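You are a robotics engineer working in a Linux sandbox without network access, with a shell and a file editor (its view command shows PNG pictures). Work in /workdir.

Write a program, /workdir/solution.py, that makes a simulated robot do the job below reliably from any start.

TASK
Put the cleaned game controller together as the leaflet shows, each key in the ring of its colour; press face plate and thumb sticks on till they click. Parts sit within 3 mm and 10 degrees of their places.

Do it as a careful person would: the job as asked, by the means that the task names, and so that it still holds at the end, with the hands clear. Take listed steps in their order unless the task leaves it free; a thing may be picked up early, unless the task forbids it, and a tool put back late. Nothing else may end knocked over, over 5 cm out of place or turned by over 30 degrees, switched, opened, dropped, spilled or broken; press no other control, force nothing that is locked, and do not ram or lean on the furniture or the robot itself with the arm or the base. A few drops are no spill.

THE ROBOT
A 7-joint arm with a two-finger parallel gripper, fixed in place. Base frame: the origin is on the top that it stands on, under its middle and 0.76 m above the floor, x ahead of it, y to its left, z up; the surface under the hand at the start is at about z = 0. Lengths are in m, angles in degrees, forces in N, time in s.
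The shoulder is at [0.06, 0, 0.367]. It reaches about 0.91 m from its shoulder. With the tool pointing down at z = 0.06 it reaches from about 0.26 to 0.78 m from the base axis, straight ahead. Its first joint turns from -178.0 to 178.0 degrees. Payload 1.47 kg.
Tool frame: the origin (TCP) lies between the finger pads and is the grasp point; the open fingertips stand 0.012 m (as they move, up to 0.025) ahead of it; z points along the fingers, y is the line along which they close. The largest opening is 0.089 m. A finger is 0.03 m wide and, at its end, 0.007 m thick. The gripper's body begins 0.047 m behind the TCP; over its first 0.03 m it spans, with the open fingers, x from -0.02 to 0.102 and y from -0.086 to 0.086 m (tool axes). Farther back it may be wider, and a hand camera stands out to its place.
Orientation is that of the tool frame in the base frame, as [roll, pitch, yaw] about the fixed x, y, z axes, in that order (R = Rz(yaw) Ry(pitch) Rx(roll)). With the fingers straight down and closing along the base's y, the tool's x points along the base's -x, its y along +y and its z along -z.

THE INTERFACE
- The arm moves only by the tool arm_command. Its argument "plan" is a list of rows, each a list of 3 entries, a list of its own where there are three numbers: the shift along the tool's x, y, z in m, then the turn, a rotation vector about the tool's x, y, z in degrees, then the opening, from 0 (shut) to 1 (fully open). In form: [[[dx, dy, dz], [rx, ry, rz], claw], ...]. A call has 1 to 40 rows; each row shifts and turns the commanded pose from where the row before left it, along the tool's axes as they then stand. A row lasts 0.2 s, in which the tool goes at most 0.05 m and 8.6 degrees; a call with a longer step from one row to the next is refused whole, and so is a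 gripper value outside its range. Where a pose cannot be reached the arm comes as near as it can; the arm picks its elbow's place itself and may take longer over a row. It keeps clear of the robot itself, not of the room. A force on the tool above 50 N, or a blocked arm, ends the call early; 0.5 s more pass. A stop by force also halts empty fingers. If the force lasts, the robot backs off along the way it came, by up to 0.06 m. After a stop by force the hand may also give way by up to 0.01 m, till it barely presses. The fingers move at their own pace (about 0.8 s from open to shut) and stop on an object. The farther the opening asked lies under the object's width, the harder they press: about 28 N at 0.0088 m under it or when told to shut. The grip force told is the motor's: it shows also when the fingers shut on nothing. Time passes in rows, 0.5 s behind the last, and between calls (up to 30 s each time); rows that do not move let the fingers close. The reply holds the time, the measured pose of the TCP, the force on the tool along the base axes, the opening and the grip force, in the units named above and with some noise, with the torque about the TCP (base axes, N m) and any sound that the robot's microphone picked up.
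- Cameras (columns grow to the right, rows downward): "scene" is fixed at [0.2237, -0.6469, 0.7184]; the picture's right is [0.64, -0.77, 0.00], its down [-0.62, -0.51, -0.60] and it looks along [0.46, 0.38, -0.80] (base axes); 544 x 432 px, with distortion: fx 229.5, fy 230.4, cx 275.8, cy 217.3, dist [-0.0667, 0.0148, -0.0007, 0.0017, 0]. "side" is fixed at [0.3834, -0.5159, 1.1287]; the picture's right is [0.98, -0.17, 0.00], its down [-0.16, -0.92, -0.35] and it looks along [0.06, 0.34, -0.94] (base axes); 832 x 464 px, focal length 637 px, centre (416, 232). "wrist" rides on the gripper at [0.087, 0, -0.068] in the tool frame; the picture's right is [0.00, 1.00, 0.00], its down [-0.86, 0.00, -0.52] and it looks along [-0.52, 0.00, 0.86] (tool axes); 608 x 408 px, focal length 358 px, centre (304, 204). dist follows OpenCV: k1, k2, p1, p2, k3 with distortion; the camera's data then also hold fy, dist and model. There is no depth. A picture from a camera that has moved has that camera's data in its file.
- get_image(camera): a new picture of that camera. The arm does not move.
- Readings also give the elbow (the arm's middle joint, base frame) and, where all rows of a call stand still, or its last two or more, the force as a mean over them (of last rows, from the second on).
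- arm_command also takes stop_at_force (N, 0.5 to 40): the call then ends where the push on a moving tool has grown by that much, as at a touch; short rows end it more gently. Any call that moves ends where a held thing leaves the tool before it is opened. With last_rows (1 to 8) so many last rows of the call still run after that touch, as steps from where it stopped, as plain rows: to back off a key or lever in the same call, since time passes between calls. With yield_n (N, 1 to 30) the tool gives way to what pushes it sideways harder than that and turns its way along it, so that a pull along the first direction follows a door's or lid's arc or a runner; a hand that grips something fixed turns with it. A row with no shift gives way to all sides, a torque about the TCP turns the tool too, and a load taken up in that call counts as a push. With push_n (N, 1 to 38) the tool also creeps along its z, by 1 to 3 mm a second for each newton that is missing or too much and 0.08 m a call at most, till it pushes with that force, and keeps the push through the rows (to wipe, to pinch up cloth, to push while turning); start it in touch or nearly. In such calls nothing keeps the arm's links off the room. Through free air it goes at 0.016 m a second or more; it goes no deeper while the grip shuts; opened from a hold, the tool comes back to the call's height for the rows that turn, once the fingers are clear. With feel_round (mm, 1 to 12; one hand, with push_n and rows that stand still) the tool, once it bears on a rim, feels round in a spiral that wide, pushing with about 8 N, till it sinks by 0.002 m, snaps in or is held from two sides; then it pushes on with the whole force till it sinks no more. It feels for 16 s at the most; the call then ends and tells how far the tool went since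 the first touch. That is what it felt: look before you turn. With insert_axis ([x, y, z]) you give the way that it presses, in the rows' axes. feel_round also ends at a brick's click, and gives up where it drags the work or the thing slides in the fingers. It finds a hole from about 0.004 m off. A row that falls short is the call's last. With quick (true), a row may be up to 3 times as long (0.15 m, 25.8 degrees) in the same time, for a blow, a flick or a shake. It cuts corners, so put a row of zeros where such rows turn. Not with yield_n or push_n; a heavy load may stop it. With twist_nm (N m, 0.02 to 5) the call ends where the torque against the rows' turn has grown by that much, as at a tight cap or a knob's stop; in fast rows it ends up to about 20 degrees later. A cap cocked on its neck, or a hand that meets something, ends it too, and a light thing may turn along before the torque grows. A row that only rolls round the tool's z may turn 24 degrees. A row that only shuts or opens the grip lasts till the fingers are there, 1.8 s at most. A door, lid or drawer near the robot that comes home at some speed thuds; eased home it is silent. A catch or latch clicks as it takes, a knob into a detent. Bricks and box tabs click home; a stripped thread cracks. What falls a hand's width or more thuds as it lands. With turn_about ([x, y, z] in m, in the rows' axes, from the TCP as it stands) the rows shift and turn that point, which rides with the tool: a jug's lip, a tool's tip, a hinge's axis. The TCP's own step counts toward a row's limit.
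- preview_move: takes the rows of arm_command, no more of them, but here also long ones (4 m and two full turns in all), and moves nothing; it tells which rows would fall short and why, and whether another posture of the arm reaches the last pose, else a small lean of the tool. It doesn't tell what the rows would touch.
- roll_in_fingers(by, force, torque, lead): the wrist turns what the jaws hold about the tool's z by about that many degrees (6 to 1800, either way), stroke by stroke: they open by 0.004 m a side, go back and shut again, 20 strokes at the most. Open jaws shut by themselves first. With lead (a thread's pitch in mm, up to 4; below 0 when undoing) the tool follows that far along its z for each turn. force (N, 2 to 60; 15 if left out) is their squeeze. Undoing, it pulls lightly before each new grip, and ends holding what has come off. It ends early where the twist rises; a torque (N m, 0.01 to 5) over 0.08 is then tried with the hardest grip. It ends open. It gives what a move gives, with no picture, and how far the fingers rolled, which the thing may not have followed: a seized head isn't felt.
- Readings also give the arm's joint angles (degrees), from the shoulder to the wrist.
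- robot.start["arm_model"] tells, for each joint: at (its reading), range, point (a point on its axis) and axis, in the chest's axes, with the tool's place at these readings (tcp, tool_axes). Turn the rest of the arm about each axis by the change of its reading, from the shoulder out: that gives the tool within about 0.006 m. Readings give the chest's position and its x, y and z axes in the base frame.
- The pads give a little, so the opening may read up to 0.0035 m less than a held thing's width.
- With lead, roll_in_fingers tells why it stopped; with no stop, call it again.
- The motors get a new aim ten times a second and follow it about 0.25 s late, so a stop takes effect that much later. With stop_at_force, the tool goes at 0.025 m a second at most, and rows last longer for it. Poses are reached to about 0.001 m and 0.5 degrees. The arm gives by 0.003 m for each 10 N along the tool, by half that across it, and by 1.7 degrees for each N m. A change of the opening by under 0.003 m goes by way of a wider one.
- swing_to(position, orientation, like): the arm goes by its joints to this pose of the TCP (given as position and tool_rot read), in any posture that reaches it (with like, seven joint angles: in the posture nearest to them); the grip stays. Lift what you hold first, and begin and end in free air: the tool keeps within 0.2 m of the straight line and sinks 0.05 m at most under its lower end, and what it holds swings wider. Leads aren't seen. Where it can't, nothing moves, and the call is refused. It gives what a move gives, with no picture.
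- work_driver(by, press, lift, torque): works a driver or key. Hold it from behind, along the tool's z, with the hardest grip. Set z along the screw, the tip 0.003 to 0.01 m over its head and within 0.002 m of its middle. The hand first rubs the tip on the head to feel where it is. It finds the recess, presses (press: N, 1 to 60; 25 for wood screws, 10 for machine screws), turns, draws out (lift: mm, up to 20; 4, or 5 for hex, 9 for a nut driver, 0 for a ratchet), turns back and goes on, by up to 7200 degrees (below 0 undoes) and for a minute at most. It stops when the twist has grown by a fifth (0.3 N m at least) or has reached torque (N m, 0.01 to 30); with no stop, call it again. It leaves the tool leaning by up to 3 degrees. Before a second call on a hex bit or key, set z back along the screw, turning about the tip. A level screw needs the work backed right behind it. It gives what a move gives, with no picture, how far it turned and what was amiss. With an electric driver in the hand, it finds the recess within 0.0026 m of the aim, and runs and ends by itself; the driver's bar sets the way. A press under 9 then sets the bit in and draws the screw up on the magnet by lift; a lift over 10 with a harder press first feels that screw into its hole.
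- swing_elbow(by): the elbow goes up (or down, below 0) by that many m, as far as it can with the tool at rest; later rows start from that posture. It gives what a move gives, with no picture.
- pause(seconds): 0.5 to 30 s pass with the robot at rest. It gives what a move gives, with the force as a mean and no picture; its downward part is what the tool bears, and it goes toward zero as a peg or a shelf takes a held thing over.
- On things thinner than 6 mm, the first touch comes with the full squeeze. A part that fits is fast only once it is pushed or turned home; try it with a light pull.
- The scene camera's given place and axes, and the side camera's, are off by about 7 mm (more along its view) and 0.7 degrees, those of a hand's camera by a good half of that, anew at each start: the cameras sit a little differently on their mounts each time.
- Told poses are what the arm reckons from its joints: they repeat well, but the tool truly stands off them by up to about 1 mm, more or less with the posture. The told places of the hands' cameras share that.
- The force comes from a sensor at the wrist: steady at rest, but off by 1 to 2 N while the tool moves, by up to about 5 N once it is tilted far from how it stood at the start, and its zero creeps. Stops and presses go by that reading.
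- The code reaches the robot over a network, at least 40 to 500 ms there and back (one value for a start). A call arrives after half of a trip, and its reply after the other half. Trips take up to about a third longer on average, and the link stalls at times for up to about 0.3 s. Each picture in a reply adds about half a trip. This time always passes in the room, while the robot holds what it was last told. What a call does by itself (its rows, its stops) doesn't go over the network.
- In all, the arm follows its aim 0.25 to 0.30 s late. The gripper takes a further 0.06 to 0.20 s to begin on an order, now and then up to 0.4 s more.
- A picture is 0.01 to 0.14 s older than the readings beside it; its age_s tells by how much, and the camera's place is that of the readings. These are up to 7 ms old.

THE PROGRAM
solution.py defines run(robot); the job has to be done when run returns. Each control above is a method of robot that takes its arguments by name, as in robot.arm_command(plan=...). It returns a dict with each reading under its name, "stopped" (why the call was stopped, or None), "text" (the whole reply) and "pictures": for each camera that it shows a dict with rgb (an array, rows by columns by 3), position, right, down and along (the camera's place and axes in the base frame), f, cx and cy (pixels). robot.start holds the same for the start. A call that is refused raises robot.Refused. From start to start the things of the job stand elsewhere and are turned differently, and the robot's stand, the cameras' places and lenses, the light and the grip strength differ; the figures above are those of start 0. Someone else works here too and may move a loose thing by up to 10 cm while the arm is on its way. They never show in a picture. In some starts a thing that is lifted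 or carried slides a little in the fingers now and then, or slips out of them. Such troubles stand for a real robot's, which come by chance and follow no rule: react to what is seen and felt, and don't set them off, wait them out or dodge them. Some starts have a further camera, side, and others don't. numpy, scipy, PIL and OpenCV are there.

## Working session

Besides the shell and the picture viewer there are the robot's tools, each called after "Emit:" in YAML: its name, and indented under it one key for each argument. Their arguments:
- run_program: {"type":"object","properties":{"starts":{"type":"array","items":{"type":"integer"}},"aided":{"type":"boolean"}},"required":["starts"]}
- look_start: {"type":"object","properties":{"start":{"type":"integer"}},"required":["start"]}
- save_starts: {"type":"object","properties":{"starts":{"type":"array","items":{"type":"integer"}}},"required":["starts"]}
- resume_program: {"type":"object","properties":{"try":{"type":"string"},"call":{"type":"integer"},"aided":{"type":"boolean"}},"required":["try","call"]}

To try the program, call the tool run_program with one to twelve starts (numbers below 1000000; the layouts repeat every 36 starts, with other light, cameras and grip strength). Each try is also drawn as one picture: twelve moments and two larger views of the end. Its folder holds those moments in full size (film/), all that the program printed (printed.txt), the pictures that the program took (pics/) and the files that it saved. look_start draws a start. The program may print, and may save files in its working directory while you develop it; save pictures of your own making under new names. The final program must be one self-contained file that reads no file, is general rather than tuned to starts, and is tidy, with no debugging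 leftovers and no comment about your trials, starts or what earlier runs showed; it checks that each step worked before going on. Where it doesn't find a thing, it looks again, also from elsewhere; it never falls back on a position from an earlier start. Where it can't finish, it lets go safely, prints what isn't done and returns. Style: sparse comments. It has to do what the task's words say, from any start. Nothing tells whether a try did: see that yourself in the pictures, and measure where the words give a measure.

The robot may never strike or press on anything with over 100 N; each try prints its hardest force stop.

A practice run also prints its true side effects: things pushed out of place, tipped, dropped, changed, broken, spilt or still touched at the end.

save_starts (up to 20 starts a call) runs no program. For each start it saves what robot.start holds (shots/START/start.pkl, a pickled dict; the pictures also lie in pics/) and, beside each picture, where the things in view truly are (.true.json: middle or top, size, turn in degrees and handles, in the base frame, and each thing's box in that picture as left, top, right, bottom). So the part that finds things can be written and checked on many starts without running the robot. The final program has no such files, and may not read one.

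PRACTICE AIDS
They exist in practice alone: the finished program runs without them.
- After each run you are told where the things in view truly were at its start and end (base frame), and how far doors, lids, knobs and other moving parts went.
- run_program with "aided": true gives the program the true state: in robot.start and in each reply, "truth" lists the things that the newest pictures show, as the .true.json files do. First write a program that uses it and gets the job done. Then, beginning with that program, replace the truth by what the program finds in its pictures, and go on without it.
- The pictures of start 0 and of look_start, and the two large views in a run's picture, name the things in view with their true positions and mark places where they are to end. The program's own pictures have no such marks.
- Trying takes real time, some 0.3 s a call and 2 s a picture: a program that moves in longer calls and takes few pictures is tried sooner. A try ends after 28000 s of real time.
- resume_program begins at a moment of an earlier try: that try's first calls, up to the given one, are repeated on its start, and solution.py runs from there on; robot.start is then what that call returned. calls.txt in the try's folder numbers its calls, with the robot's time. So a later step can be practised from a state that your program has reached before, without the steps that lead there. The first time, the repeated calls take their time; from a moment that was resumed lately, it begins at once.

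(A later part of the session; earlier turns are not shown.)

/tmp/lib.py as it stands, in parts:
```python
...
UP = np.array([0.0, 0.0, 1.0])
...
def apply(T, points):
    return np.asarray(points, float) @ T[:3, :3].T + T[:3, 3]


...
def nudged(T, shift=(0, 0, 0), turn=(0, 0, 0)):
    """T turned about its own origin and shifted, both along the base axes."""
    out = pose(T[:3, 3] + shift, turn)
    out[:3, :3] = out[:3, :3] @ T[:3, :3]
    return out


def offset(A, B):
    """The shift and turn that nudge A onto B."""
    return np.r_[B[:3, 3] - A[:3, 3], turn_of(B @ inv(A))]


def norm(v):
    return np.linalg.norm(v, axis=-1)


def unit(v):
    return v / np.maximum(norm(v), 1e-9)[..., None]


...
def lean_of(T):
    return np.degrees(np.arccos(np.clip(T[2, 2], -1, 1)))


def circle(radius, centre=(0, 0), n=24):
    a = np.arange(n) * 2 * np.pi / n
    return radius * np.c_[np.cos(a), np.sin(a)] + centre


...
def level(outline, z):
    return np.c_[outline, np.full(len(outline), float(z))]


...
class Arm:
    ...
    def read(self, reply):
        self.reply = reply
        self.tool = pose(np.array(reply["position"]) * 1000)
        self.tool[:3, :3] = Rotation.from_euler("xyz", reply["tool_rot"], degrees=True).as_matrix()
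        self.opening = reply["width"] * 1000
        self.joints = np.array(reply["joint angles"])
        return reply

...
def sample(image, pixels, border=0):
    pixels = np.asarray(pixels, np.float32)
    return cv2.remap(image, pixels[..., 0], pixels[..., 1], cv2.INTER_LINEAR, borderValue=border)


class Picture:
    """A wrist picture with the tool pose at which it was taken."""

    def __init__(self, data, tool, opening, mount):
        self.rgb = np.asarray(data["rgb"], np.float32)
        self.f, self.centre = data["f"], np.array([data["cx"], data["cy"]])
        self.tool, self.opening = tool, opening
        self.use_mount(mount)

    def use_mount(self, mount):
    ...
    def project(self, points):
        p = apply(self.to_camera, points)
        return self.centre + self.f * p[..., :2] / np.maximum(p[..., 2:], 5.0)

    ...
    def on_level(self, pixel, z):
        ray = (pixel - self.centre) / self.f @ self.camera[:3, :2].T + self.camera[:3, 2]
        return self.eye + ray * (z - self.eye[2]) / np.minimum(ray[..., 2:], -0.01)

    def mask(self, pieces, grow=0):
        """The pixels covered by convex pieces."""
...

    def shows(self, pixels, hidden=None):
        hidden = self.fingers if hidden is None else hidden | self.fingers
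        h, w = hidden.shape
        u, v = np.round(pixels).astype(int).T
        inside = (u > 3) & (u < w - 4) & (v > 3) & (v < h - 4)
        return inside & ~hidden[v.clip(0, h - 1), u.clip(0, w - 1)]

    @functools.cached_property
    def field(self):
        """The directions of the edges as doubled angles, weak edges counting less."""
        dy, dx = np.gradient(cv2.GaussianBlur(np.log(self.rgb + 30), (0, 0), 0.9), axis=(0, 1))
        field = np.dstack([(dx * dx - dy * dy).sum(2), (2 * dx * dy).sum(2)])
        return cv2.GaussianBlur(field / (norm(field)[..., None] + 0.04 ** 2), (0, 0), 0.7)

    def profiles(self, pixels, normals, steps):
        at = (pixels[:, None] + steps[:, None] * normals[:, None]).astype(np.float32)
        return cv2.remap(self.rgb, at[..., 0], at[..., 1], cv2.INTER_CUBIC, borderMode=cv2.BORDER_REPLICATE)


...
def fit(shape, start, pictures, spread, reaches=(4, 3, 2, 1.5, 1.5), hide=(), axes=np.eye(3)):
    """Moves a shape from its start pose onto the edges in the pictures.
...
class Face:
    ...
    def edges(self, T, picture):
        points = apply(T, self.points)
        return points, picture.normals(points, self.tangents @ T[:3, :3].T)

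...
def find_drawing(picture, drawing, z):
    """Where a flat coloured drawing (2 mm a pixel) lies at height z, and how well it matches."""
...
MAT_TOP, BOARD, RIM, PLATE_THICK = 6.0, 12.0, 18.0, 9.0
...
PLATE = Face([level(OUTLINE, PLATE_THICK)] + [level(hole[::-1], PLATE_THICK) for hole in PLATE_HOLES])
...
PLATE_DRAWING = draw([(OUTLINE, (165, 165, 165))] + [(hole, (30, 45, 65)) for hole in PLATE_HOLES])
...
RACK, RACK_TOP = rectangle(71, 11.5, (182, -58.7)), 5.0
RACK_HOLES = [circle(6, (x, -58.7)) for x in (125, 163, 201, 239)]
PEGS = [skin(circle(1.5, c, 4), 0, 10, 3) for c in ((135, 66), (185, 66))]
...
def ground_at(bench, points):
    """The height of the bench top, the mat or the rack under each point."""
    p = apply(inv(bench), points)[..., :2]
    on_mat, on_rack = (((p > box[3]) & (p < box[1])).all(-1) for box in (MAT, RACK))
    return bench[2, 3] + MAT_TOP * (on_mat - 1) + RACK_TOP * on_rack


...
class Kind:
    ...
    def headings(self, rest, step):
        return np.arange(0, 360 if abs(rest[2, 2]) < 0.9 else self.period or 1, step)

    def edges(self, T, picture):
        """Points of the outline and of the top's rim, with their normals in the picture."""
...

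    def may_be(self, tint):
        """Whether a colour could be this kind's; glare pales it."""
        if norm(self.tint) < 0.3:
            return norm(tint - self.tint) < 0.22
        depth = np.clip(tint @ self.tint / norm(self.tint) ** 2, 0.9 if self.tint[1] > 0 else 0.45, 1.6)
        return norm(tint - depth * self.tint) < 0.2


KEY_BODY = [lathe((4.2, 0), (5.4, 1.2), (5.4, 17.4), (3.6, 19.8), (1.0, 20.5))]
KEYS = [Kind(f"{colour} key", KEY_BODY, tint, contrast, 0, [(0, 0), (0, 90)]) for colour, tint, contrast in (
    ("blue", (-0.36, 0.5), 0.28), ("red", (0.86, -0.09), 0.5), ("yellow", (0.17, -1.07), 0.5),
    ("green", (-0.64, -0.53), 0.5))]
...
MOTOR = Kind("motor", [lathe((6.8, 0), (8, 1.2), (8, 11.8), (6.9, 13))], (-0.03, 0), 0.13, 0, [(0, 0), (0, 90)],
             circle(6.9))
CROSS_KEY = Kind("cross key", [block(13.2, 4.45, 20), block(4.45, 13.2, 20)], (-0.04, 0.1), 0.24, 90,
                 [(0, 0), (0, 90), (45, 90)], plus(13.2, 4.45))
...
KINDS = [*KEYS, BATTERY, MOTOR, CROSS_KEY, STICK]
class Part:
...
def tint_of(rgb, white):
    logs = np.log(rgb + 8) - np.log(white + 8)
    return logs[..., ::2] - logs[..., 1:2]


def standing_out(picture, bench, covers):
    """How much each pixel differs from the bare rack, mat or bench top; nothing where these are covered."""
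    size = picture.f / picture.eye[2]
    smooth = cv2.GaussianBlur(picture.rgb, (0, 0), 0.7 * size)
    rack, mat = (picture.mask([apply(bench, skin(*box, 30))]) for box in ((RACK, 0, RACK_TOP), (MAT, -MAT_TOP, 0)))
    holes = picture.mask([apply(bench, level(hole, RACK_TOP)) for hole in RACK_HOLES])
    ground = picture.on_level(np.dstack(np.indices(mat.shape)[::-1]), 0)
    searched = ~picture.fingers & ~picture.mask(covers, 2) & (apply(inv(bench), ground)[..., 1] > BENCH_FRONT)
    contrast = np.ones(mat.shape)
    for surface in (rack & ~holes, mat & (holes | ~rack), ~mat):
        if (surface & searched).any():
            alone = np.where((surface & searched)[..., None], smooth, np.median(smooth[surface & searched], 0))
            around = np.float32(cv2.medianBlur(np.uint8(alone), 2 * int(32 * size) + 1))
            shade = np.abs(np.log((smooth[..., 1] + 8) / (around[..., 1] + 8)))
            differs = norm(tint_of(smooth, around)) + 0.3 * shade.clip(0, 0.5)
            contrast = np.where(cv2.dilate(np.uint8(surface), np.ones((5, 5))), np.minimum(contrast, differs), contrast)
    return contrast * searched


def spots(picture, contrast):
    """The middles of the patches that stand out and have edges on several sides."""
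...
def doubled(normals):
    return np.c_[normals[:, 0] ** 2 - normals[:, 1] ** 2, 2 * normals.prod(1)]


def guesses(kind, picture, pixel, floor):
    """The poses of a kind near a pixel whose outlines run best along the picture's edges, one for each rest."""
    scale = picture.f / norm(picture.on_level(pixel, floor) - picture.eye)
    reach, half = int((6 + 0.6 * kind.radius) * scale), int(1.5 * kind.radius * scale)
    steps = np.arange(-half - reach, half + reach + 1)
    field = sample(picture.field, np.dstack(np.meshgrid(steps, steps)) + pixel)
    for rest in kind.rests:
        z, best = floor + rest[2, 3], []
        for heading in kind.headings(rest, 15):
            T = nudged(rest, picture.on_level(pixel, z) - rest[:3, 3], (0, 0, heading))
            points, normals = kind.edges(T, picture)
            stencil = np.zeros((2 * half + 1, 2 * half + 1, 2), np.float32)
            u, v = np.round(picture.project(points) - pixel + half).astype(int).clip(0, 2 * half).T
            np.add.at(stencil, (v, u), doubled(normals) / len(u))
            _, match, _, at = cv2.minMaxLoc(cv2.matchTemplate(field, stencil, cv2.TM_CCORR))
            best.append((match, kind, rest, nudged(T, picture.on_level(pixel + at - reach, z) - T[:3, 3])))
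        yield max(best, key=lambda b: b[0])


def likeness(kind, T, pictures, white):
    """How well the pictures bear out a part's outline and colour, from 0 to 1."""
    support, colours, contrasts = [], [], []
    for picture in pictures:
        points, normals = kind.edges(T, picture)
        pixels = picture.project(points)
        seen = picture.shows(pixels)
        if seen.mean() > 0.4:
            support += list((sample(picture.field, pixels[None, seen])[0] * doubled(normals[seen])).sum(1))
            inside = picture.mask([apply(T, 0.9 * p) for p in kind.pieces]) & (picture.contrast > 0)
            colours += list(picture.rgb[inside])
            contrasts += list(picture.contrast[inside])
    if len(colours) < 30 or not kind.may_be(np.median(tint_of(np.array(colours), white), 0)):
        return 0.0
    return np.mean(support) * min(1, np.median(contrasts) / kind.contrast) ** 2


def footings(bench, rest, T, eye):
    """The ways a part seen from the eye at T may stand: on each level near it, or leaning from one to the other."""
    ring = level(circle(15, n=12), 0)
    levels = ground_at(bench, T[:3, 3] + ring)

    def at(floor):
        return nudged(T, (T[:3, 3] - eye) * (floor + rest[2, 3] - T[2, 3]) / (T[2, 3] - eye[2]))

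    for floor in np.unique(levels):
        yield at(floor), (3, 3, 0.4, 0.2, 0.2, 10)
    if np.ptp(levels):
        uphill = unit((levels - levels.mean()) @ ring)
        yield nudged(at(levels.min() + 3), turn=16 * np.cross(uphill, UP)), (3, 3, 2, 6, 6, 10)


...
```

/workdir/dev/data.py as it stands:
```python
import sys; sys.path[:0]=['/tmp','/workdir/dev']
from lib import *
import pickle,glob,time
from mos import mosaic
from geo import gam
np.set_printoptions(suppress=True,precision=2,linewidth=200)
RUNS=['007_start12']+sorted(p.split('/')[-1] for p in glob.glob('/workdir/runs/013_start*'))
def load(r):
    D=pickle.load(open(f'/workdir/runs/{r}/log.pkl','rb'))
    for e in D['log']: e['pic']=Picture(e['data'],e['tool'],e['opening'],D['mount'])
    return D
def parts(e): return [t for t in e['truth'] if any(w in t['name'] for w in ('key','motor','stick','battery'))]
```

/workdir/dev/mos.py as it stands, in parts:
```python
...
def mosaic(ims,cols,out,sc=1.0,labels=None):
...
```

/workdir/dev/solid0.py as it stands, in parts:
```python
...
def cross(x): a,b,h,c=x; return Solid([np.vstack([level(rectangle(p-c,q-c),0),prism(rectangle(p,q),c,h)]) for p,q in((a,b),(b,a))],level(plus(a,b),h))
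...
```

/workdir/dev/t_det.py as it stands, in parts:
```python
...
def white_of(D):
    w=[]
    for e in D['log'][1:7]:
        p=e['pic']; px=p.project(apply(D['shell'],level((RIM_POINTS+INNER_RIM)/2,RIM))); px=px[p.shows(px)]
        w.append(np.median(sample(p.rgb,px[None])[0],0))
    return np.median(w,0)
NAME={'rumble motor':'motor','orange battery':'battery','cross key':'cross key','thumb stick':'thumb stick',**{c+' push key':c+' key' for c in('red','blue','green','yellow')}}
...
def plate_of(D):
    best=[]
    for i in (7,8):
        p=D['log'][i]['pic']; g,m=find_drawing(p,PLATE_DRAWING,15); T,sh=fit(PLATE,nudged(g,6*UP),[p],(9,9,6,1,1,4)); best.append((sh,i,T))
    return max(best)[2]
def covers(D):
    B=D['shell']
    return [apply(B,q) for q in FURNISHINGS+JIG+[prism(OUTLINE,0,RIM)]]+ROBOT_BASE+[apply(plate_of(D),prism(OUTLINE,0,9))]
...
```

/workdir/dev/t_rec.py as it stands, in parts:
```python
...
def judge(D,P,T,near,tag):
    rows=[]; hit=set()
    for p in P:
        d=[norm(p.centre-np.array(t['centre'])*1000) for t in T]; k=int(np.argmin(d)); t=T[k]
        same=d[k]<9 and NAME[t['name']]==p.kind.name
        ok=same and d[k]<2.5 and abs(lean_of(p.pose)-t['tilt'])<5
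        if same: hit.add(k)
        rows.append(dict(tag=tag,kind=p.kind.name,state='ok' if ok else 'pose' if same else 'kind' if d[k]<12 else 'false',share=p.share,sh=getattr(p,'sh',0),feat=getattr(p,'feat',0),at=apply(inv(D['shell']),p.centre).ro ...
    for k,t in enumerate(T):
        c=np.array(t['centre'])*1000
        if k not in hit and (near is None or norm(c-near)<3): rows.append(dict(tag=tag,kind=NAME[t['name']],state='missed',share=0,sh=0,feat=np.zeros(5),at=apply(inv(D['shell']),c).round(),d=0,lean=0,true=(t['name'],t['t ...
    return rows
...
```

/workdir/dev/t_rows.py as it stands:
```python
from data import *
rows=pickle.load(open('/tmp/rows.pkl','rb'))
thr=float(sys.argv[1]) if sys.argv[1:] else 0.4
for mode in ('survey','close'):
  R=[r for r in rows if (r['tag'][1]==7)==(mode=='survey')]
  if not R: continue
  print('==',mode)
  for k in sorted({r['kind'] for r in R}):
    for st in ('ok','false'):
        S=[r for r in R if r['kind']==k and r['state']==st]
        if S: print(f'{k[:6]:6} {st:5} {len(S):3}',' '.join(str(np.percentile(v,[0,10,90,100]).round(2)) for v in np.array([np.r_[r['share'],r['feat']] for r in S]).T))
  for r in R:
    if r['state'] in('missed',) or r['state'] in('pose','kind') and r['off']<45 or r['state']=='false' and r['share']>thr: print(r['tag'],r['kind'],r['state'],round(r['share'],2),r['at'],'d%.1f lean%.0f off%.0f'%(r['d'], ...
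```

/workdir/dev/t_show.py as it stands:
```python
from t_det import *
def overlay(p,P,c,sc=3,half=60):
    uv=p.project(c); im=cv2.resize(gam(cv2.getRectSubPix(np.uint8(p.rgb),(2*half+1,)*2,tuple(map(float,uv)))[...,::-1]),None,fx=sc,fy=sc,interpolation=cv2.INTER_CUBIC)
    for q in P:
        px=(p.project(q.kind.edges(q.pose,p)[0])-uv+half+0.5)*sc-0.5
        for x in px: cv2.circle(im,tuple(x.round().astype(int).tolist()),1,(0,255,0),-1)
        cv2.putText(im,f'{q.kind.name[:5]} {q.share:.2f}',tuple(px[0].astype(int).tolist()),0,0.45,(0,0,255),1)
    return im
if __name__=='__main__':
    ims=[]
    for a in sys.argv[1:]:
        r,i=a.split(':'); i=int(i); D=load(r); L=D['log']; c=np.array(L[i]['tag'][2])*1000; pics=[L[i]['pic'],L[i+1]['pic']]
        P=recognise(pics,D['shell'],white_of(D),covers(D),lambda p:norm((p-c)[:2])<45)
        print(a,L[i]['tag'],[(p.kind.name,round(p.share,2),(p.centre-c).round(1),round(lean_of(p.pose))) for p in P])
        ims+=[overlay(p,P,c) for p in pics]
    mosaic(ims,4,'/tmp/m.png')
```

View /tmp/m.png

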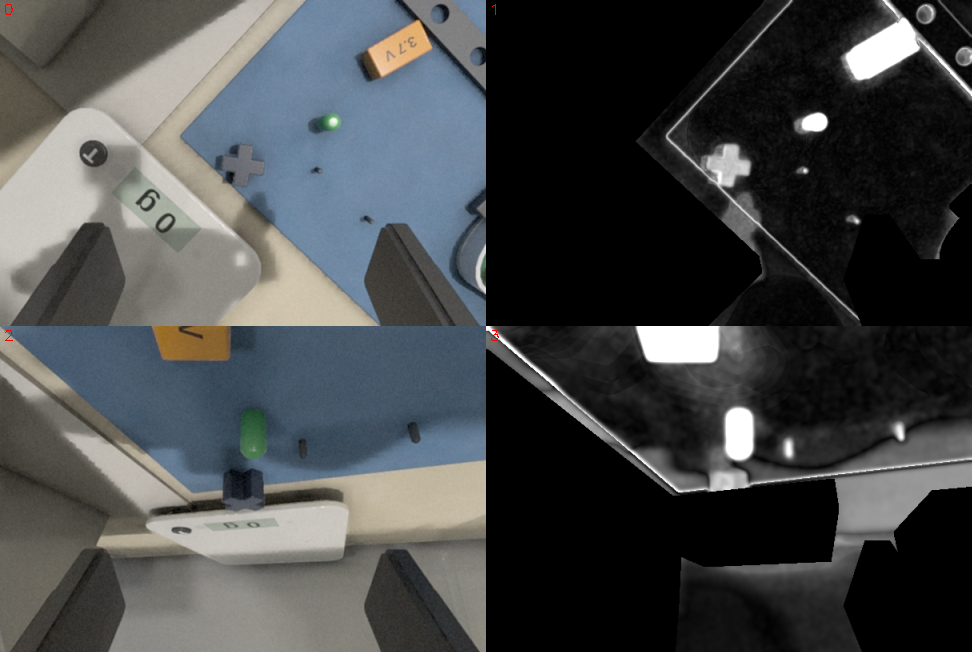

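```bash
cd /workdir; python - <<'E'
p='/workdir/src/b_vision.py'; s=open(p).read()
a=s.index('    @functools.cached_property'); b=s.index('    def profiles')
s=s[:a]+s[b:]
s=s.replace('''class Picture:''','''def edge_field(rgb):
    """The directions of a picture's edges as doubled angles, weak edges counting less."""
    dy, dx = np.gradient(cv2.GaussianBlur(np.log(rgb + 30), (0, 0), 0.9), axis=(0, 1))
    field = np.dstack([(dx * dx - dy * dy).sum(2), (2 * dx * dy).sum(2)])
    return cv2.GaussianBlur(field / (norm(field)[..., None] + 0.04 ** 2), (0, 0), 0.7)


class Picture:''')
s=s.replace('''        self.tool, self.opening = tool, opening
''','''        self.tool, self.opening = tool, opening
        self.field, self.contrast = edge_field(self.rgb), None
''')
open(p,'w').write(s)
p='/workdir/src/c_things.py'; s=open(p).read()
s=s.replace("RACK_HOLES = [circle(6, (x, -58.7)) for x in (125, 163, 201, 239)]","RACK_HOLES = np.array([(x, -58.7) for x in (125, 163, 201, 239)])")
s=s.replace('''    return bench[2, 3] + MAT_TOP * (on_mat - 1) + RACK_TOP * on_rack''','''    in_hole = norm(p[..., None, :] - RACK_HOLES).min(-1) < 6.5
    return bench[2, 3] + MAT_TOP * (on_mat - 1) + RACK_TOP * (on_rack & ~in_hole)''')
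open(p,'w').write(s)
p='/workdir/src/d_parts.py'; s=open(p).read()
s=s.replace("level(hole, RACK_TOP)) for hole in RACK_HOLES","level(circle(6, c), RACK_TOP)) for c in RACK_HOLES")
a=s.index('def guesses'); b=s.index('def likeness')
s=s[:a]+'''def guesses(kind, picture, pixel, floor):
    """For each rest of a kind, the pose near a pixel whose outline runs best along the picture's edges."""
    cell = picture.f / norm(picture.on_level(pixel, floor) - picture.eye)
    reach, half = int(4 + 0.7 * kind.radius), int(1.5 * kind.radius)
    steps = np.arange(-half - reach, half + reach + 1) * cell
    field = edge_field(sample(cv2.blur(picture.rgb, (int(cell / 2) * 2 + 1,) * 2),
                              np.dstack(np.meshgrid(steps, steps)) + pixel))
    for rest in kind.rests:
        z, best = floor + rest[2, 3], []
        for heading in kind.headings(rest, 10 if rest is kind.rests[0] else 15):
            T = nudged(rest, picture.on_level(pixel, z) - rest[:3, 3], (0, 0, heading))
            points, normals = kind.edges(T, picture)
            stencil = np.zeros((2 * half + 1, 2 * half + 1, 2), np.float32)
            u, v = np.round((picture.project(points) - pixel) / cell + half).astype(int).clip(0, 2 * half).T
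            np.add.at(stencil, (v, u), doubled(normals) / len(u))
            _, match, _, at = cv2.minMaxLoc(cv2.matchTemplate(field, stencil, cv2.TM_CCORR))
            middle = picture.on_level(pixel + (np.array(at) - reach) * cell, z)
            best.append((match, kind, rest, nudged(T, middle - T[:3, 3])))
        yield max(best, key=lambda b: b[0])


'''+s[b:]
a=s.index('def footings')
s=s[:a]+'''def footings(kind, rest, T, eye, pictures, bench):
    """Fits a part seen from the eye at T: on each level near it, and leaning from one level to the other."""
    ring = level(circle(15, n=12), 0)
    levels = ground_at(bench, T[:3, 3] + ring)
    doubt = 0.06 * (rest is not kind.rests[0])

    def at(floor):
        return nudged(T, (T[:3, 3] - eye) * (floor + rest[2, 3] - T[2, 3]) / (T[2, 3] - eye[2]))

    for floor in np.unique(levels):
        fitted = fit(kind, at(floor), pictures, (3, 3, 0.4, 0.2, 0.2, 10))[0]
        if ground_at(bench, fitted[:3, 3] + ring / 6).min() == floor:
            yield fitted, doubt
    if np.ptp(levels):
        uphill = unit((levels - levels.mean()) @ ring)
        fitted = fit(kind, nudged(at(levels.min() + 3), turn=16 * np.cross(uphill, UP)), pictures, (3, 3, 2, 6, 6, 10))[0]
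        if abs(lean_of(fitted) - lean_of(rest)) > 6:
            yield fitted, doubt + 0.04


def recognise(pictures, bench, white, covers, wanted=lambda point: True):
    """The parts that the pictures show, the surest first."""
    found, tried = [], []
    for picture in pictures:
        picture.contrast = standing_out(picture, bench, covers)
    for picture in pictures:
        smooth = cv2.blur(picture.rgb, (5, 5))
        for pixel in spots(picture, picture.contrast):
            point, tint = picture.on_level(pixel, 14), tint_of(smooth[pixel[1], pixel[0]], white)
            options = [guess for kind in KINDS if wanted(point) and kind.may_be(tint, 0.28)
                       for guess in guesses(kind, picture, pixel, ground_at(bench, point))]
            for match, kind, rest, T in options:
                if match < 0.28 or any(r is rest and norm(offset(U, T)[:3]) < 1.5 for r, U in tried) \\
                        or likeness(kind, T, [picture], white) < 0.15:
                    continue
                tried.append((rest, T))
                found += [Part(kind, fitted, likeness(kind, fitted, pictures, white) - doubt)
                          for fitted, doubt in footings(kind, rest, T, picture.eye, pictures, bench)]
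    parts, taken = [], False
    for part in sorted((p for p in found if p.share > 0.35), key=lambda p: -p.share):
        area = np.array([picture.mask(part.pieces) for picture in pictures])
        if (area & taken).sum() < 0.4 * area.sum():
            parts.append(part)
            taken = taken | area
    return parts
'''
s=s.replace("def may_be(self, tint):","def may_be(self, tint, slack=0.2):").replace("return norm(tint - self.tint) < 0.22","return norm(tint - self.tint) < slack").replace("return norm(tint - depth * self.tint) < 0.2","return norm(tint - depth * self.tint) < slack")
open(p,'w').write(s)
E
cat src/[a-z]_*.py > /tmp/lib.py; sed -i "s/feat=getattr(p,'feat',0)/feat=np.zeros(0)/; s/feat=np.zeros(5)/feat=np.zeros(0)/" dev/t_rec.py
sed -i "s/for i in (7,8):/for i in (7,8,0):/" dev/t_det.py
cd dev; export OMP_NUM_THREADS=1 OPENBLAS_NUM_THREADS=1; time python t_rec.py survey close; python t_rows.py 0.35
```

```text
== survey
batter ok     13 [0.76 0.78 0.87 0.89]
blue k ok     10 [0.57 0.64 0.87 0.89]
cross  ok     12 [0.42 0.43 0.57 0.58]
cross  false   3 [0.35 0.36 0.43 0.44]
green  ok     13 [0.63 0.69 0.86 0.9 ]
motor  ok     25 [0.37 0.45 0.73 0.94]
motor  false   6 [0.39 0.4  0.5  0.52]
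red ke ok     13 [0.72 0.76 0.9  0.92]
thumb  ok     25 [0.51 0.58 0.89 0.92]
yellow ok     12 [0.74 0.76 0.89 0.9 ]
yellow false   1 [0.48 0.48 0.48 0.48]
('013_start10', 7) motor false 0.4 [-129.  145.    1.] d275.6 lean0 off0 
('013_start10', 7) blue key missed 0 [202.  24.   9.] d0.0 lean0 off0 ('blue push key', 0)
('013_start13', 7) yellow key missed 0 [ 256. -160.    4.] d0.0 lean0 off0 ('yellow push key', 0)
('013_start22', 7) motor false 0.41 [-147.  149.    0.] d270.1 lean0 off0 
('013_start23', 7) motor false 0.52 [-267.   50.    3.] d404.0 lean13 off0 
('013_start23', 7) motor false 0.49 [-257.   34.    3.] d393.1 lean15 off0 
('013_start23', 7) motor false 0.49 [-184.   47.    7.] d321.0 lean0 off0 
('013_start23', 7) cross key false 0.44 [-255.   28.   13.] d390.5 lean90 off0 
('013_start23', 7) cross key false 0.4 [-162.    3.   12.] d296.4 lean90 off0 
('013_start23', 7) motor false 0.39 [-240.   43.    6.] d376.1 lean0 off0 
('013_start23', 7) cross key false 0.35 [-141.   20.   12.] d276.3 lean90 off0 
('013_start28', 7) blue key pose 0.56 [ 187. -104.   10.] d1.3 lean12 off0 ('blue push key', 0)
('013_start29', 7) thumb stick pose 0.7 [ 253. -100.   13.] d1.3 lean13 off0 ('thumb stick', 0)
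('013_start29', 7) motor pose 0.5 [194. -99.   5.] d2.1 lean12 off0 ('rumble motor', 0)
('013_start35', 7) cross key missed 0 [225.  98.  10.] d0.0 lean0 off0 ('cross key', 0)
('013_start9', 7) blue key pose 0.6 [-129.  -76.   10.] d5.2 lean0 off0 ('blue push key', 0)
('013_start9', 7) yellow key false 0.48 [-378.   36.    4.] d209.6 lean0 off0 
== close
batter ok     22 [0.73 0.77 0.9  0.91]
blue k ok     16 [0.54 0.57 0.86 0.87]
cross  ok     20 [0.43 0.52 0.68 0.72]
green  ok     17 [0.71 0.77 0.86 0.88]
motor  ok     27 [0.55 0.61 0.77 0.78]
red ke ok     15 [0.71 0.78 0.89 0.92]
thumb  ok     33 [0.5  0.63 0.88 0.91]
yellow ok     20 [0.75 0.78 0.9  0.91]
('007_start12', 11) motor missed 0 [ 242. -176.    1.] d0.0 lean0 off0 ('rumble motor', 0)
('007_start12', 13) motor missed 0 [  38. -234.    1.] d0.0 lean0 off0 ('rumble motor', 0)
('013_start10', 21) green key pose 0.53 [197. -81.  12.] d4.2 lean69 off4 ('green push key', 0)
('013_start18', 21) green key pose 0.73 [270. 104.   5.] d7.3 lean0 off7 ('green push key', 0)
('013_start28', 17) motor kind 0.5 [193. -39.  17.] d6.2 lean19 off44 ('thumb stick', 0)
('013_start28', 23) blue key pose 0.47 [ 187. -107.    5.] d6.5 lean0 off6 ('blue push key', 0)
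real	3m34.602s
user	6m49.307s
sys	0m2.700s
```

```bash
cd /workdir/dev; python t_show.py 007_start12:11 007_start12:13 013_start10:21 013_start28:23 013_start28:17 013_start18:21; cat > /tmp/v.py <<'E'
import sys; sys.path[:0]=['/workdir/dev']
from t_show import *
for r,i in (('007_start12',11),('013_start10',21),('013_start28',23)):
  D=load(r); L=D['log']; c=np.array(L[i]['tag'][2])*1000; pics=[L[i]['pic'],L[i+1]['pic']]; white=white_of(D); C=covers(D); ims=[]
  for p in pics: p.contrast=standing_out(p,D['shell'],C)
  for p in pics:
    print(r,'view',unit(p.eye-c))
    for px in spots(p,p.contrast):
        pt=p.on_level(px,14)
        if norm((pt-c)[:2])<22:
            tint=tint_of(cv2.blur(p.rgb,(5,5))[px[1],px[0]],white); print(px,pt-c,tint,[k.name for k in KINDS if k.may_be(tint,.28)])
            for m,k,rest,T in guesses([k for k in KINDS if k.name==NAME[L[i]['tag'][1]]][0],p,px,ground_at(D['shell'],pt)):
                print('   ',round(m,2),T[:3,3]-c,lean_of(T).round(),round(likeness(k,T,[p],white),2),[((U[:3,3]-c).round(1),round(likeness(k,U,pics,white),2)) for U,d in footings(k,rest,T,p.eye,pics,D['shell'])])
D=load('013_start23')
for i in (7,8,0):
        p=D['log'][i]['pic']; g,m=find_drawing(p,PLATE_DRAWING,15); T,sh=fit(PLATE,nudged(g,6*UP),[p],(9,9,6,1,1,4)); print(m,sh,offset(D['shell'],T))
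E
python /tmp/v.py
```

```text
007_start12:11 ('close', 'rumble motor', [0.396, -0.307, 0.007]) []
007_start12:13 ('close', 'rumble motor', [0.211, -0.204, 0.007]) []
013_start10:21 ('close', 'green push key', [0.571, -0.281, 0.016]) [('green key', np.float64(0.53), array([2.1, 2.2, 2.9]), 69)]
013_start28:23 ('close', 'blue push key', [0.444, -0.181, 0.016]) [('blue key', np.float64(0.47), array([-2.5, -2.9, -5.2]), 0)]
013_start28:17 ('close', 'yellow push key', [0.523, -0.171, 0.016]) [('yellow key', np.float64(0.83), array([0.2, 0.1, 0.9]), 0), ('battery', np.float64(0.57), array([ 10. , -44.8,  -3. ]), 22), ('motor', np.float64(0.5), array([-29.8,  31.3,   7.6]), 19)]
013_start18:21 ('close', 'green push key', [0.342, -0.52, 0.016]) [('green key', np.float64(0.73), array([ 1. , -4.8, -5.4]), 0), ('cross key', np.float64(0.6), array([-34.3,  31.6,  -0.8]), 0)]
007_start12 view [0.1  0.16 0.98]
[304 183] [4.74 7.37 7.  ] [ 0.02 -0.09] ['motor', 'cross key', 'thumb stick']
    0.35 [ 2.86  6.21 -0.4 ] 0.0 0.25 [(array([ 2.3,  6.9, -0.5]), np.float64(0.22))]
    0.45 [4.56 8.78 1.1 ] 90.0 0.27 [(array([4.3, 9.3, 0.9]), np.float64(0.34))]
007_start12 view [0.36 0.55 0.75]
[305 185] [ 7.94 12.84  7.  ] [ 0.05 -0.16] ['battery', 'motor', 'cross key', 'thumb stick']
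    0.52 [ 7.19 13.33 -0.4 ] 0.0 0.32 [(array([ 6.6, 13. , -0.6]), np.float64(0.14))]
    0.69 [ 5.93 11.41  1.1 ] 90.0 0.5 [(array([ 5.3, 11. ,  0.9]), np.float64(0.29))]
013_start10 view [0.18 0.32 0.93]
[306 204] [ 0.77 -0.43 -2.  ] [-0.74 -0.58] ['green key']
    0.69 [3.99 6.91 0.79] 0.0 0.0 [(array([3.9, 6.5, 0.7]), 0.0), (array([4.4, 7.5, 4.5]), 0.0)]
    0.63 [ 0.9  -0.24 -4.06] 90.0 0.45 [(array([ 0.1, -1. , -3.9]), np.float64(0.48)), (array([2.1, 2.2, 2.9]), np.float64(0.63))]
013_start10 view [0.3  0.51 0.8 ]
[307 205] [-0.18 -2.36 -2.  ] [-0.8  -0.58] ['green key']
    0.75 [3.45 5.81 0.79] 0.0 0.0 [(array([3.2, 5.1, 0.9]), 0.0), (array([4.4, 7.6, 4.6]), 0.0)]
    0.72 [ 1.77  2.89 -4.06] 90.0 0.0 [(array([ 1.6,  1.9, -4.2]), np.float64(0.56))]
013_start28 view [0.07 0.09 0.99]
[305 213] [-1.73 -3.16 -2.  ] [-0.34  0.41] ['blue key']
    0.34 [ 6.34  3.14 -5.54] 0.0 0.14 [(array([6.3, 3. , 0.7]), np.float64(0.08)), (array([ 6.5,  2.9, -2.8]), np.float64(0.05))]
    0.41 [  3.75   1.04 -10.39] 90.0 0.44 [(array([ 4.4,  1.7, -4.5]), np.float64(0.3)), (array([ 4.2,  1.6, -4.7]), np.float64(0.32))]
013_start28 view [0.35 0.48 0.81]
[304 208] [-1.64 -3.46 -2.  ] [-0.42  0.45] ['blue key']
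    0.74 [-2.55 -3.18 -5.54] 0.0 0.77 [(array([-2.5, -2.9, -5.2]), np.float64(0.47))]
    0.69 [ -1.19  -1.35 -10.39] 90.0 0.49 [(array([ -1.4,  -1.4, -10.3]), np.float64(0.36)), (array([ 1.8,  3.3, -4.4]), np.float64(0.37)), (array([-0.5,  0.2, -6.9]), np.float64(0.34))]
0.4480065703392029 0.10306406685236769 [ 104.2   120.13    1.65    0.31   -0.15 -179.46]
0.5270667672157288 0.04361370716510903 [-304.31 -234.3    -1.48    0.01   -0.3   136.9 ]
0.4438387155532837 0.09302325581395349 [ 245.34   99.56   -2.02   -0.07    0.16 -147.13]
```

View /tmp/m.png

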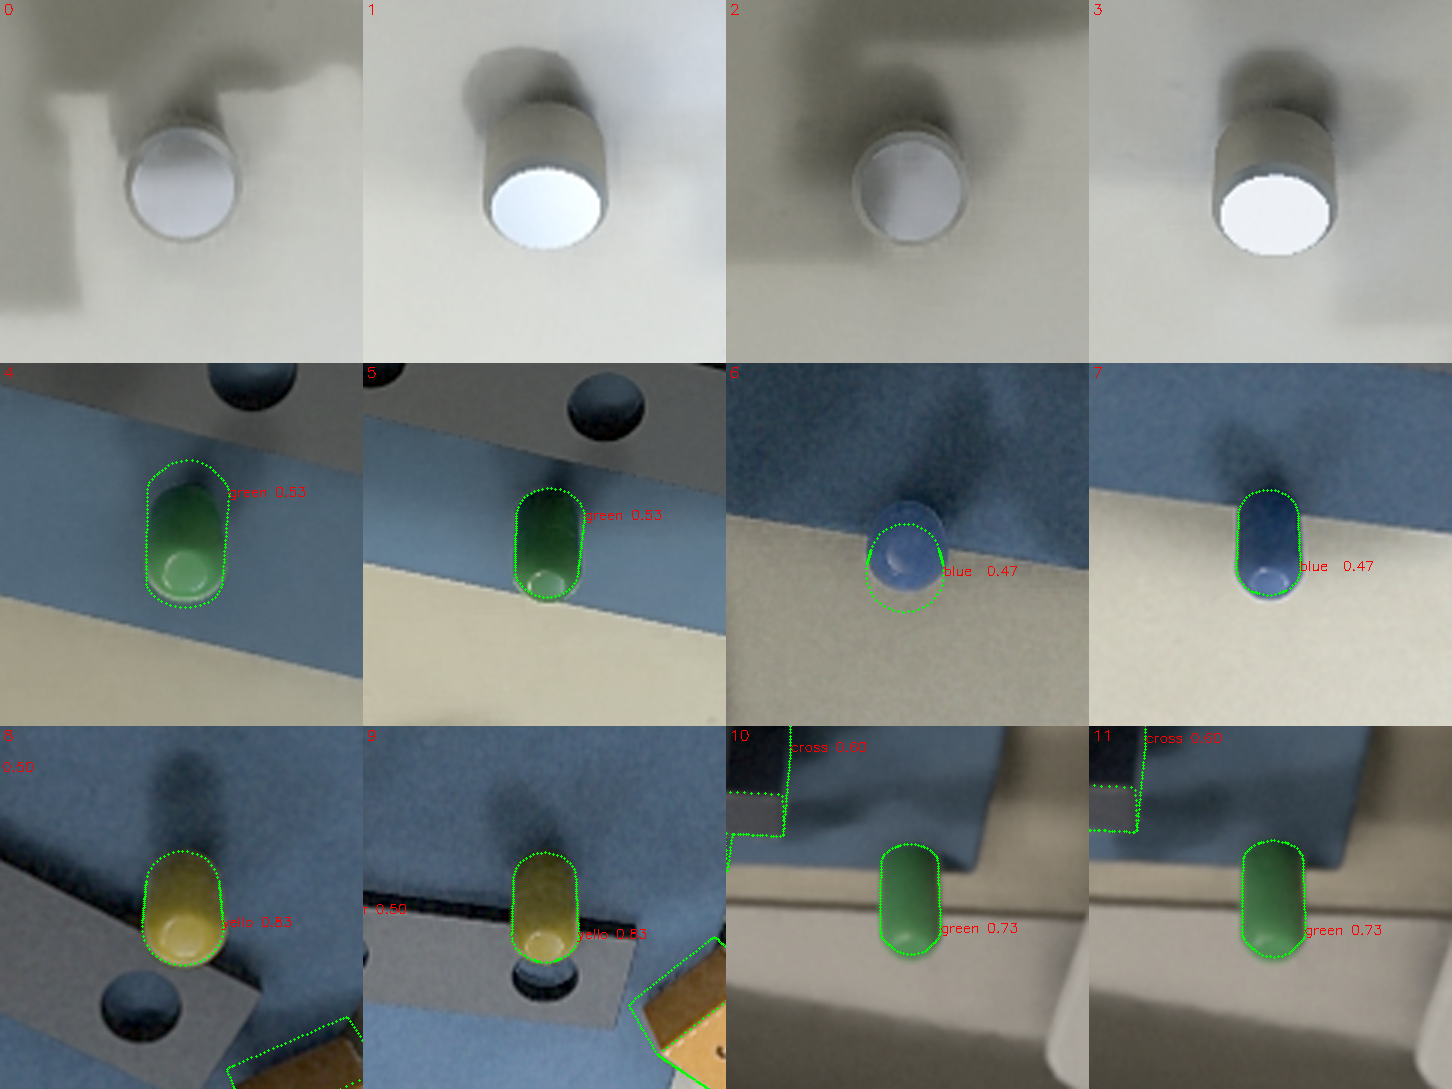

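```bash
cd /workdir; python - <<'E'
p='/workdir/src/d_parts.py'; s=open(p).read()
a=s.index('    def may_be'); b=s.index('KEY_BODY')
s=s[:a]+'''    def off_colour(self, tint):
        """How far colours are from this kind's, which glare may pale."""
        palest = 1 if norm(self.tint) < 0.3 else 0.9 if self.tint[1] > 0 else 0.45
        depth = np.clip(tint @ self.tint / norm(self.tint) ** 2, palest, 1.5)
        return norm(tint - depth[..., None] * self.tint)


'''+s[b:]
a=s.index('def guesses'); b=s.index('def likeness')
s=s[:a]+'''def guesses(kind, picture, pixel, floor, white):
    """For each rest of a kind, the pose near a pixel that best matches the picture's edges and colours."""
    cell = picture.f / norm(picture.on_level(pixel, floor) - picture.eye)
    reach, half = int(10 + 0.5 * kind.radius), int(1.4 * kind.radius)
    steps = np.arange(-half - reach, half + reach + 1) * cell
    patch = sample(cv2.blur(picture.rgb, (int(cell / 2) * 2 + 1,) * 2), np.dstack(np.meshgrid(steps, steps)) + pixel)
    scene = np.float32(np.dstack([edge_field(patch), np.exp(-(kind.off_colour(tint_of(patch, white)) / 0.17) ** 2)]))
    for rest in kind.rests:
        z, best = floor + rest[2, 3], []
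        for heading in kind.headings(rest, 10 if rest is kind.rests[0] else 15):
            T = nudged(rest, picture.on_level(pixel, z) - rest[:3, 3], (0, 0, heading))
            points, normals = kind.edges(T, picture)
            cells = np.round((picture.project(points) - pixel) / cell + half).astype(np.int32).clip(0, 2 * half)
            inside = cv2.fillConvexPoly(np.zeros((2 * half + 1,) * 2, np.float32), cv2.convexHull(cells), 1)
            stencil = inside[..., None] * np.float32([0, 0, 0.5]) / inside.sum()
            np.add.at(stencil[..., :2], (cells[:, 1], cells[:, 0]), doubled(normals) / len(cells))
            _, match, _, at = cv2.minMaxLoc(cv2.matchTemplate(scene, stencil, cv2.TM_CCORR))
            middle = picture.on_level(pixel + (np.array(at) - reach) * cell, z)
            best.append((match, kind, rest, nudged(T, middle - T[:3, 3])))
        yield max(best, key=lambda b: b[0])


'''+s[b:]
s=s.replace("not kind.may_be(np.median(tint_of(np.array(colours), white), 0))","kind.off_colour(np.median(tint_of(np.array(colours), white), 0)) > 0.21")
s=s.replace("kind.may_be(tint, 0.28)","kind.off_colour(tint) < 0.28").replace("ground_at(bench, point))]","ground_at(bench, point), white)]").replace("match < 0.28","match < 0.45")
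s=s.replace("ring / 6).min() == floor","ring / 6).max() == floor")
open(p,'w').write(s)
E
cat src/[a-z]_*.py > /tmp/lib.py
cd dev; export OMP_NUM_THREADS=1 OPENBLAS_NUM_THREADS=1; time python t_rec.py survey close; python t_rows.py 0.35
```

```text
== survey
batter ok     13 [0.76 0.78 0.87 0.89]
blue k ok     11 [0.57 0.65 0.87 0.89]
cross  ok     12 [0.42 0.43 0.57 0.58]
cross  false   5 [0.35 0.36 0.54 0.6 ]
green  ok     13 [0.63 0.69 0.86 0.9 ]
motor  ok     25 [0.37 0.45 0.73 0.94]
motor  false   7 [0.35 0.38 0.5  0.52]
red ke ok     13 [0.73 0.76 0.9  0.92]
thumb  ok     26 [0.51 0.58 0.89 0.92]
yellow ok     12 [0.74 0.76 0.89 0.9 ]
yellow false   1 [0.48 0.48 0.48 0.48]
('013_start10', 7) motor false 0.4 [168. 126.   2.] d40.7 lean90 off0 
('013_start10', 7) blue key missed 0 [202.  24.   9.] d0.0 lean0 off0 ('blue push key', 0)
('013_start13', 7) yellow key missed 0 [ 256. -160.    4.] d0.0 lean0 off0 ('yellow push key', 0)
('013_start22', 7) motor false 0.42 [-147.  149.    0.] d270.6 lean0 off0 
('013_start23', 7) cross key false 0.6 [-158.   18.   10.] d293.3 lean0 off0 
('013_start23', 7) motor false 0.52 [-267.   50.    3.] d404.0 lean13 off0 
('013_start23', 7) motor false 0.49 [-257.   34.    3.] d393.1 lean15 off0 
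('013_start23', 7) motor false 0.49 [-184.   47.    7.] d321.0 lean0 off0 
('013_start23', 7) cross key false 0.44 [-249.   27.   12.] d384.3 lean90 off0 
('013_start23', 7) cross key false 0.4 [-162.    3.   12.] d296.4 lean90 off0 
('013_start23', 7) motor false 0.39 [-240.   43.    6.] d376.1 lean0 off0 
('013_start23', 7) cross key false 0.36 [-243.   95.   12.] d387.3 lean90 off0 
('013_start23', 7) motor false 0.35 [230. 124.   2.] d27.4 lean90 off0 
('013_start23', 7) cross key false 0.35 [-141.   20.   12.] d276.3 lean90 off0 
('013_start29', 7) motor pose 0.5 [194. -99.   5.] d2.2 lean12 off0 ('rumble motor', 0)
('013_start35', 7) cross key missed 0 [225.  98.  10.] d0.0 lean0 off0 ('cross key', 0)
('013_start9', 7) blue key pose 0.6 [-129.  -76.   10.] d5.2 lean0 off0 ('blue push key', 0)
('013_start9', 7) yellow key false 0.48 [-378.   36.    4.] d209.6 lean0 off0 
== close
batter ok     22 [0.73 0.77 0.9  0.91]
blue k ok     17 [0.54 0.56 0.86 0.87]
cross  ok     20 [0.43 0.52 0.68 0.72]
green  ok     19 [0.71 0.76 0.86 0.88]
motor  ok     28 [0.51 0.57 0.77 0.78]
motor  false   1 [0.36 0.36 0.36 0.36]
red ke ok     15 [0.71 0.78 0.89 0.92]
thumb  ok     34 [0.42 0.63 0.88 0.91]
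yellow ok     20 [0.75 0.78 0.9  0.91]
('007_start12', 11) motor missed 0 [ 242. -176.    1.] d0.0 lean0 off0 ('rumble motor', 0)
('013_start10', 11) motor false 0.36 [ 137. -132.    2.] d12.7 lean90 off13 
('013_start28', 17) motor kind 0.5 [193. -39.  17.] d6.2 lean19 off44 ('thumb stick', 0)
real	5m5.989s
user	9m40.842s
sys	0m2.689s
```

```bash
cd /workdir/dev; cat > t_why.py <<'E'
from t_show import *
def why(D,pics,c,kind):
  white=white_of(D); C=covers(D); ims=[]
  for p in pics: p.contrast=standing_out(p,D['shell'],C)
  for p in pics:
    if not p.shows(p.project(c)[None])[0]: continue
    print(' view',unit(p.eye-c)); ims+=[overlay(p,[],c,4,40),cv2.resize(cv2.getRectSubPix(np.uint8((p.contrast*600).clip(0,255)),(81,81),tuple(map(float,p.project(c)))),None,fx=4,fy=4)]
    for px in spots(p,p.contrast):
        pt=p.on_level(px,14)
        if norm((pt-c)[:2])<25:
            tint=tint_of(cv2.blur(p.rgb,(5,5))[px[1],px[0]],white); print('  ',px,pt-c,tint,kind.off_colour(tint))
            for m,k,rest,T in guesses(kind,p,px,ground_at(D['shell'],pt),white):
                print('     ',round(m,2),T[:3,3]-c,lean_of(T).round(),round(likeness(k,T,[p],white),2),[((U[:3,3]-c).round(1),round(likeness(k,U,pics,white),2)) for U,d in footings(k,rest,T,p.eye,pics,D['shell'])])
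  return ims
if __name__=='__main__':
  ims=[]
  for r,sl,b,k in (('007_start12',slice(11,13),(242,-176,1),MOTOR),('013_start10',slice(7,11),(202,24,9),KEYS[0]),('013_start13',slice(7,11),(256,-160,4),KEYS[2]),('013_start35',slice(7,11),(225,98,10),CROSS_KEY)):
    D=load(r); print(r); ims+=why(D,[e['pic'] for e in D['log'][sl]],apply(D['shell'],b),k)
  mosaic(ims,4,'/tmp/m.png')
E
python t_why.py
```

```text
007_start12
 view [0.1  0.16 0.98]
   [352 174] [22.04 -0.18  6.9 ] [ 0.04 -0.11] 0.13173470640270296
      0.49 [19.91 -5.51 -0.5 ] 0.0 0.02 [(array([19.2, -6.1, -0.4]), np.float64(0.0))]
      0.71 [18.28 -4.18  1.  ] 90.0 0.04 [(array([18.6, -3.7,  1.1]), np.float64(0.01))]
   [304 183] [4.29 7.2  6.9 ] [ 0.02 -0.09] 0.10512857354587093
      0.66 [-3.24 -4.33 -0.5 ] 0.0 0.1 [(array([-3.3, -4. , -0.9]), np.float64(0.1))]
      0.8 [-3.6  -4.87  1.  ] 90.0 0.09 [(array([-3.2, -4.8,  1.9]), np.float64(0.1))]
   [254 234] [-24.16   0.89   6.9 ] [ 0.05 -0.13] 0.15215165213479168
      0.5 [-24.76   3.4   -0.5 ] 0.0 0.07 [(array([-24.9,   3.1,  -0.6]), np.float64(0.0))]
      0.68 [-23.81   4.4    1.  ] 90.0 0.1 [(array([-23.7,   3.2,   0.8]), np.float64(0.0))]
 view [0.36 0.55 0.75]
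   [305 185] [ 7.5  12.67  6.9 ] [ 0.05 -0.16] 0.1781914193598765
      0.83 [ 6.75 13.17 -0.5 ] 0.0 0.32 [(array([ 6.1, 12.8, -0.7]), np.float64(0.14))]
      1.0 [ 4.85 10.29  1.  ] 90.0 0.45 [(array([ 4.4, 10.1,  0.7]), np.float64(0.3))]
013_start10
 view [0.01 0.06 1.  ]
   [301 182] [ 1.65  1.24 -1.54] [-0.39  0.49] 0.02776981457685666
      1.08 [ 0.18 -1.26  1.25] 0.0 0.64 [(array([ 0.7, -3.9,  1.3]), np.float64(0.17))]
      0.77 [ 2.43 -0.03 -3.6 ] 90.0 0.32 [(array([ 1.1,  0.1, -3.6]), np.float64(0.29))]
013_start13
 view [-0.06  0.01  1.  ]
   [327 215] [ 1.78 -0.48  3.52] [ 0.15 -1.1 ] 0.023383514695935196
      1.24 [ 0.1  -0.97  0.25] 0.0 0.81 [(array([ 2.8, -2. ,  0.2]), np.float64(0.32))]
      0.9 [ 1.91  5.34 -4.6 ] 90.0 0.0 [(array([ 1.9,  6.2, -4.6]), 0.0)]
013_start35
 view [-0.22 -0.05  0.97]
   [380 182] [-4.23  1.1  -2.47] [-0.05  0.13] 0.0015125945159957354
      0.65 [ 2.79 -0.01  0.  ] 0.0 0.27 [(array([3. , 0.4, 0. ]), np.float64(0.25))]
      0.72 [ 0.16 -2.05  3.2 ] 90.0 0.34 [(array([ 0.6, -1.6,  3.2]), np.float64(0.31))]
      0.78 [0.34 1.73 2.48] 90.0 0.39 [(array([0.3, 1.6, 2.5]), np.float64(0.4))]
```

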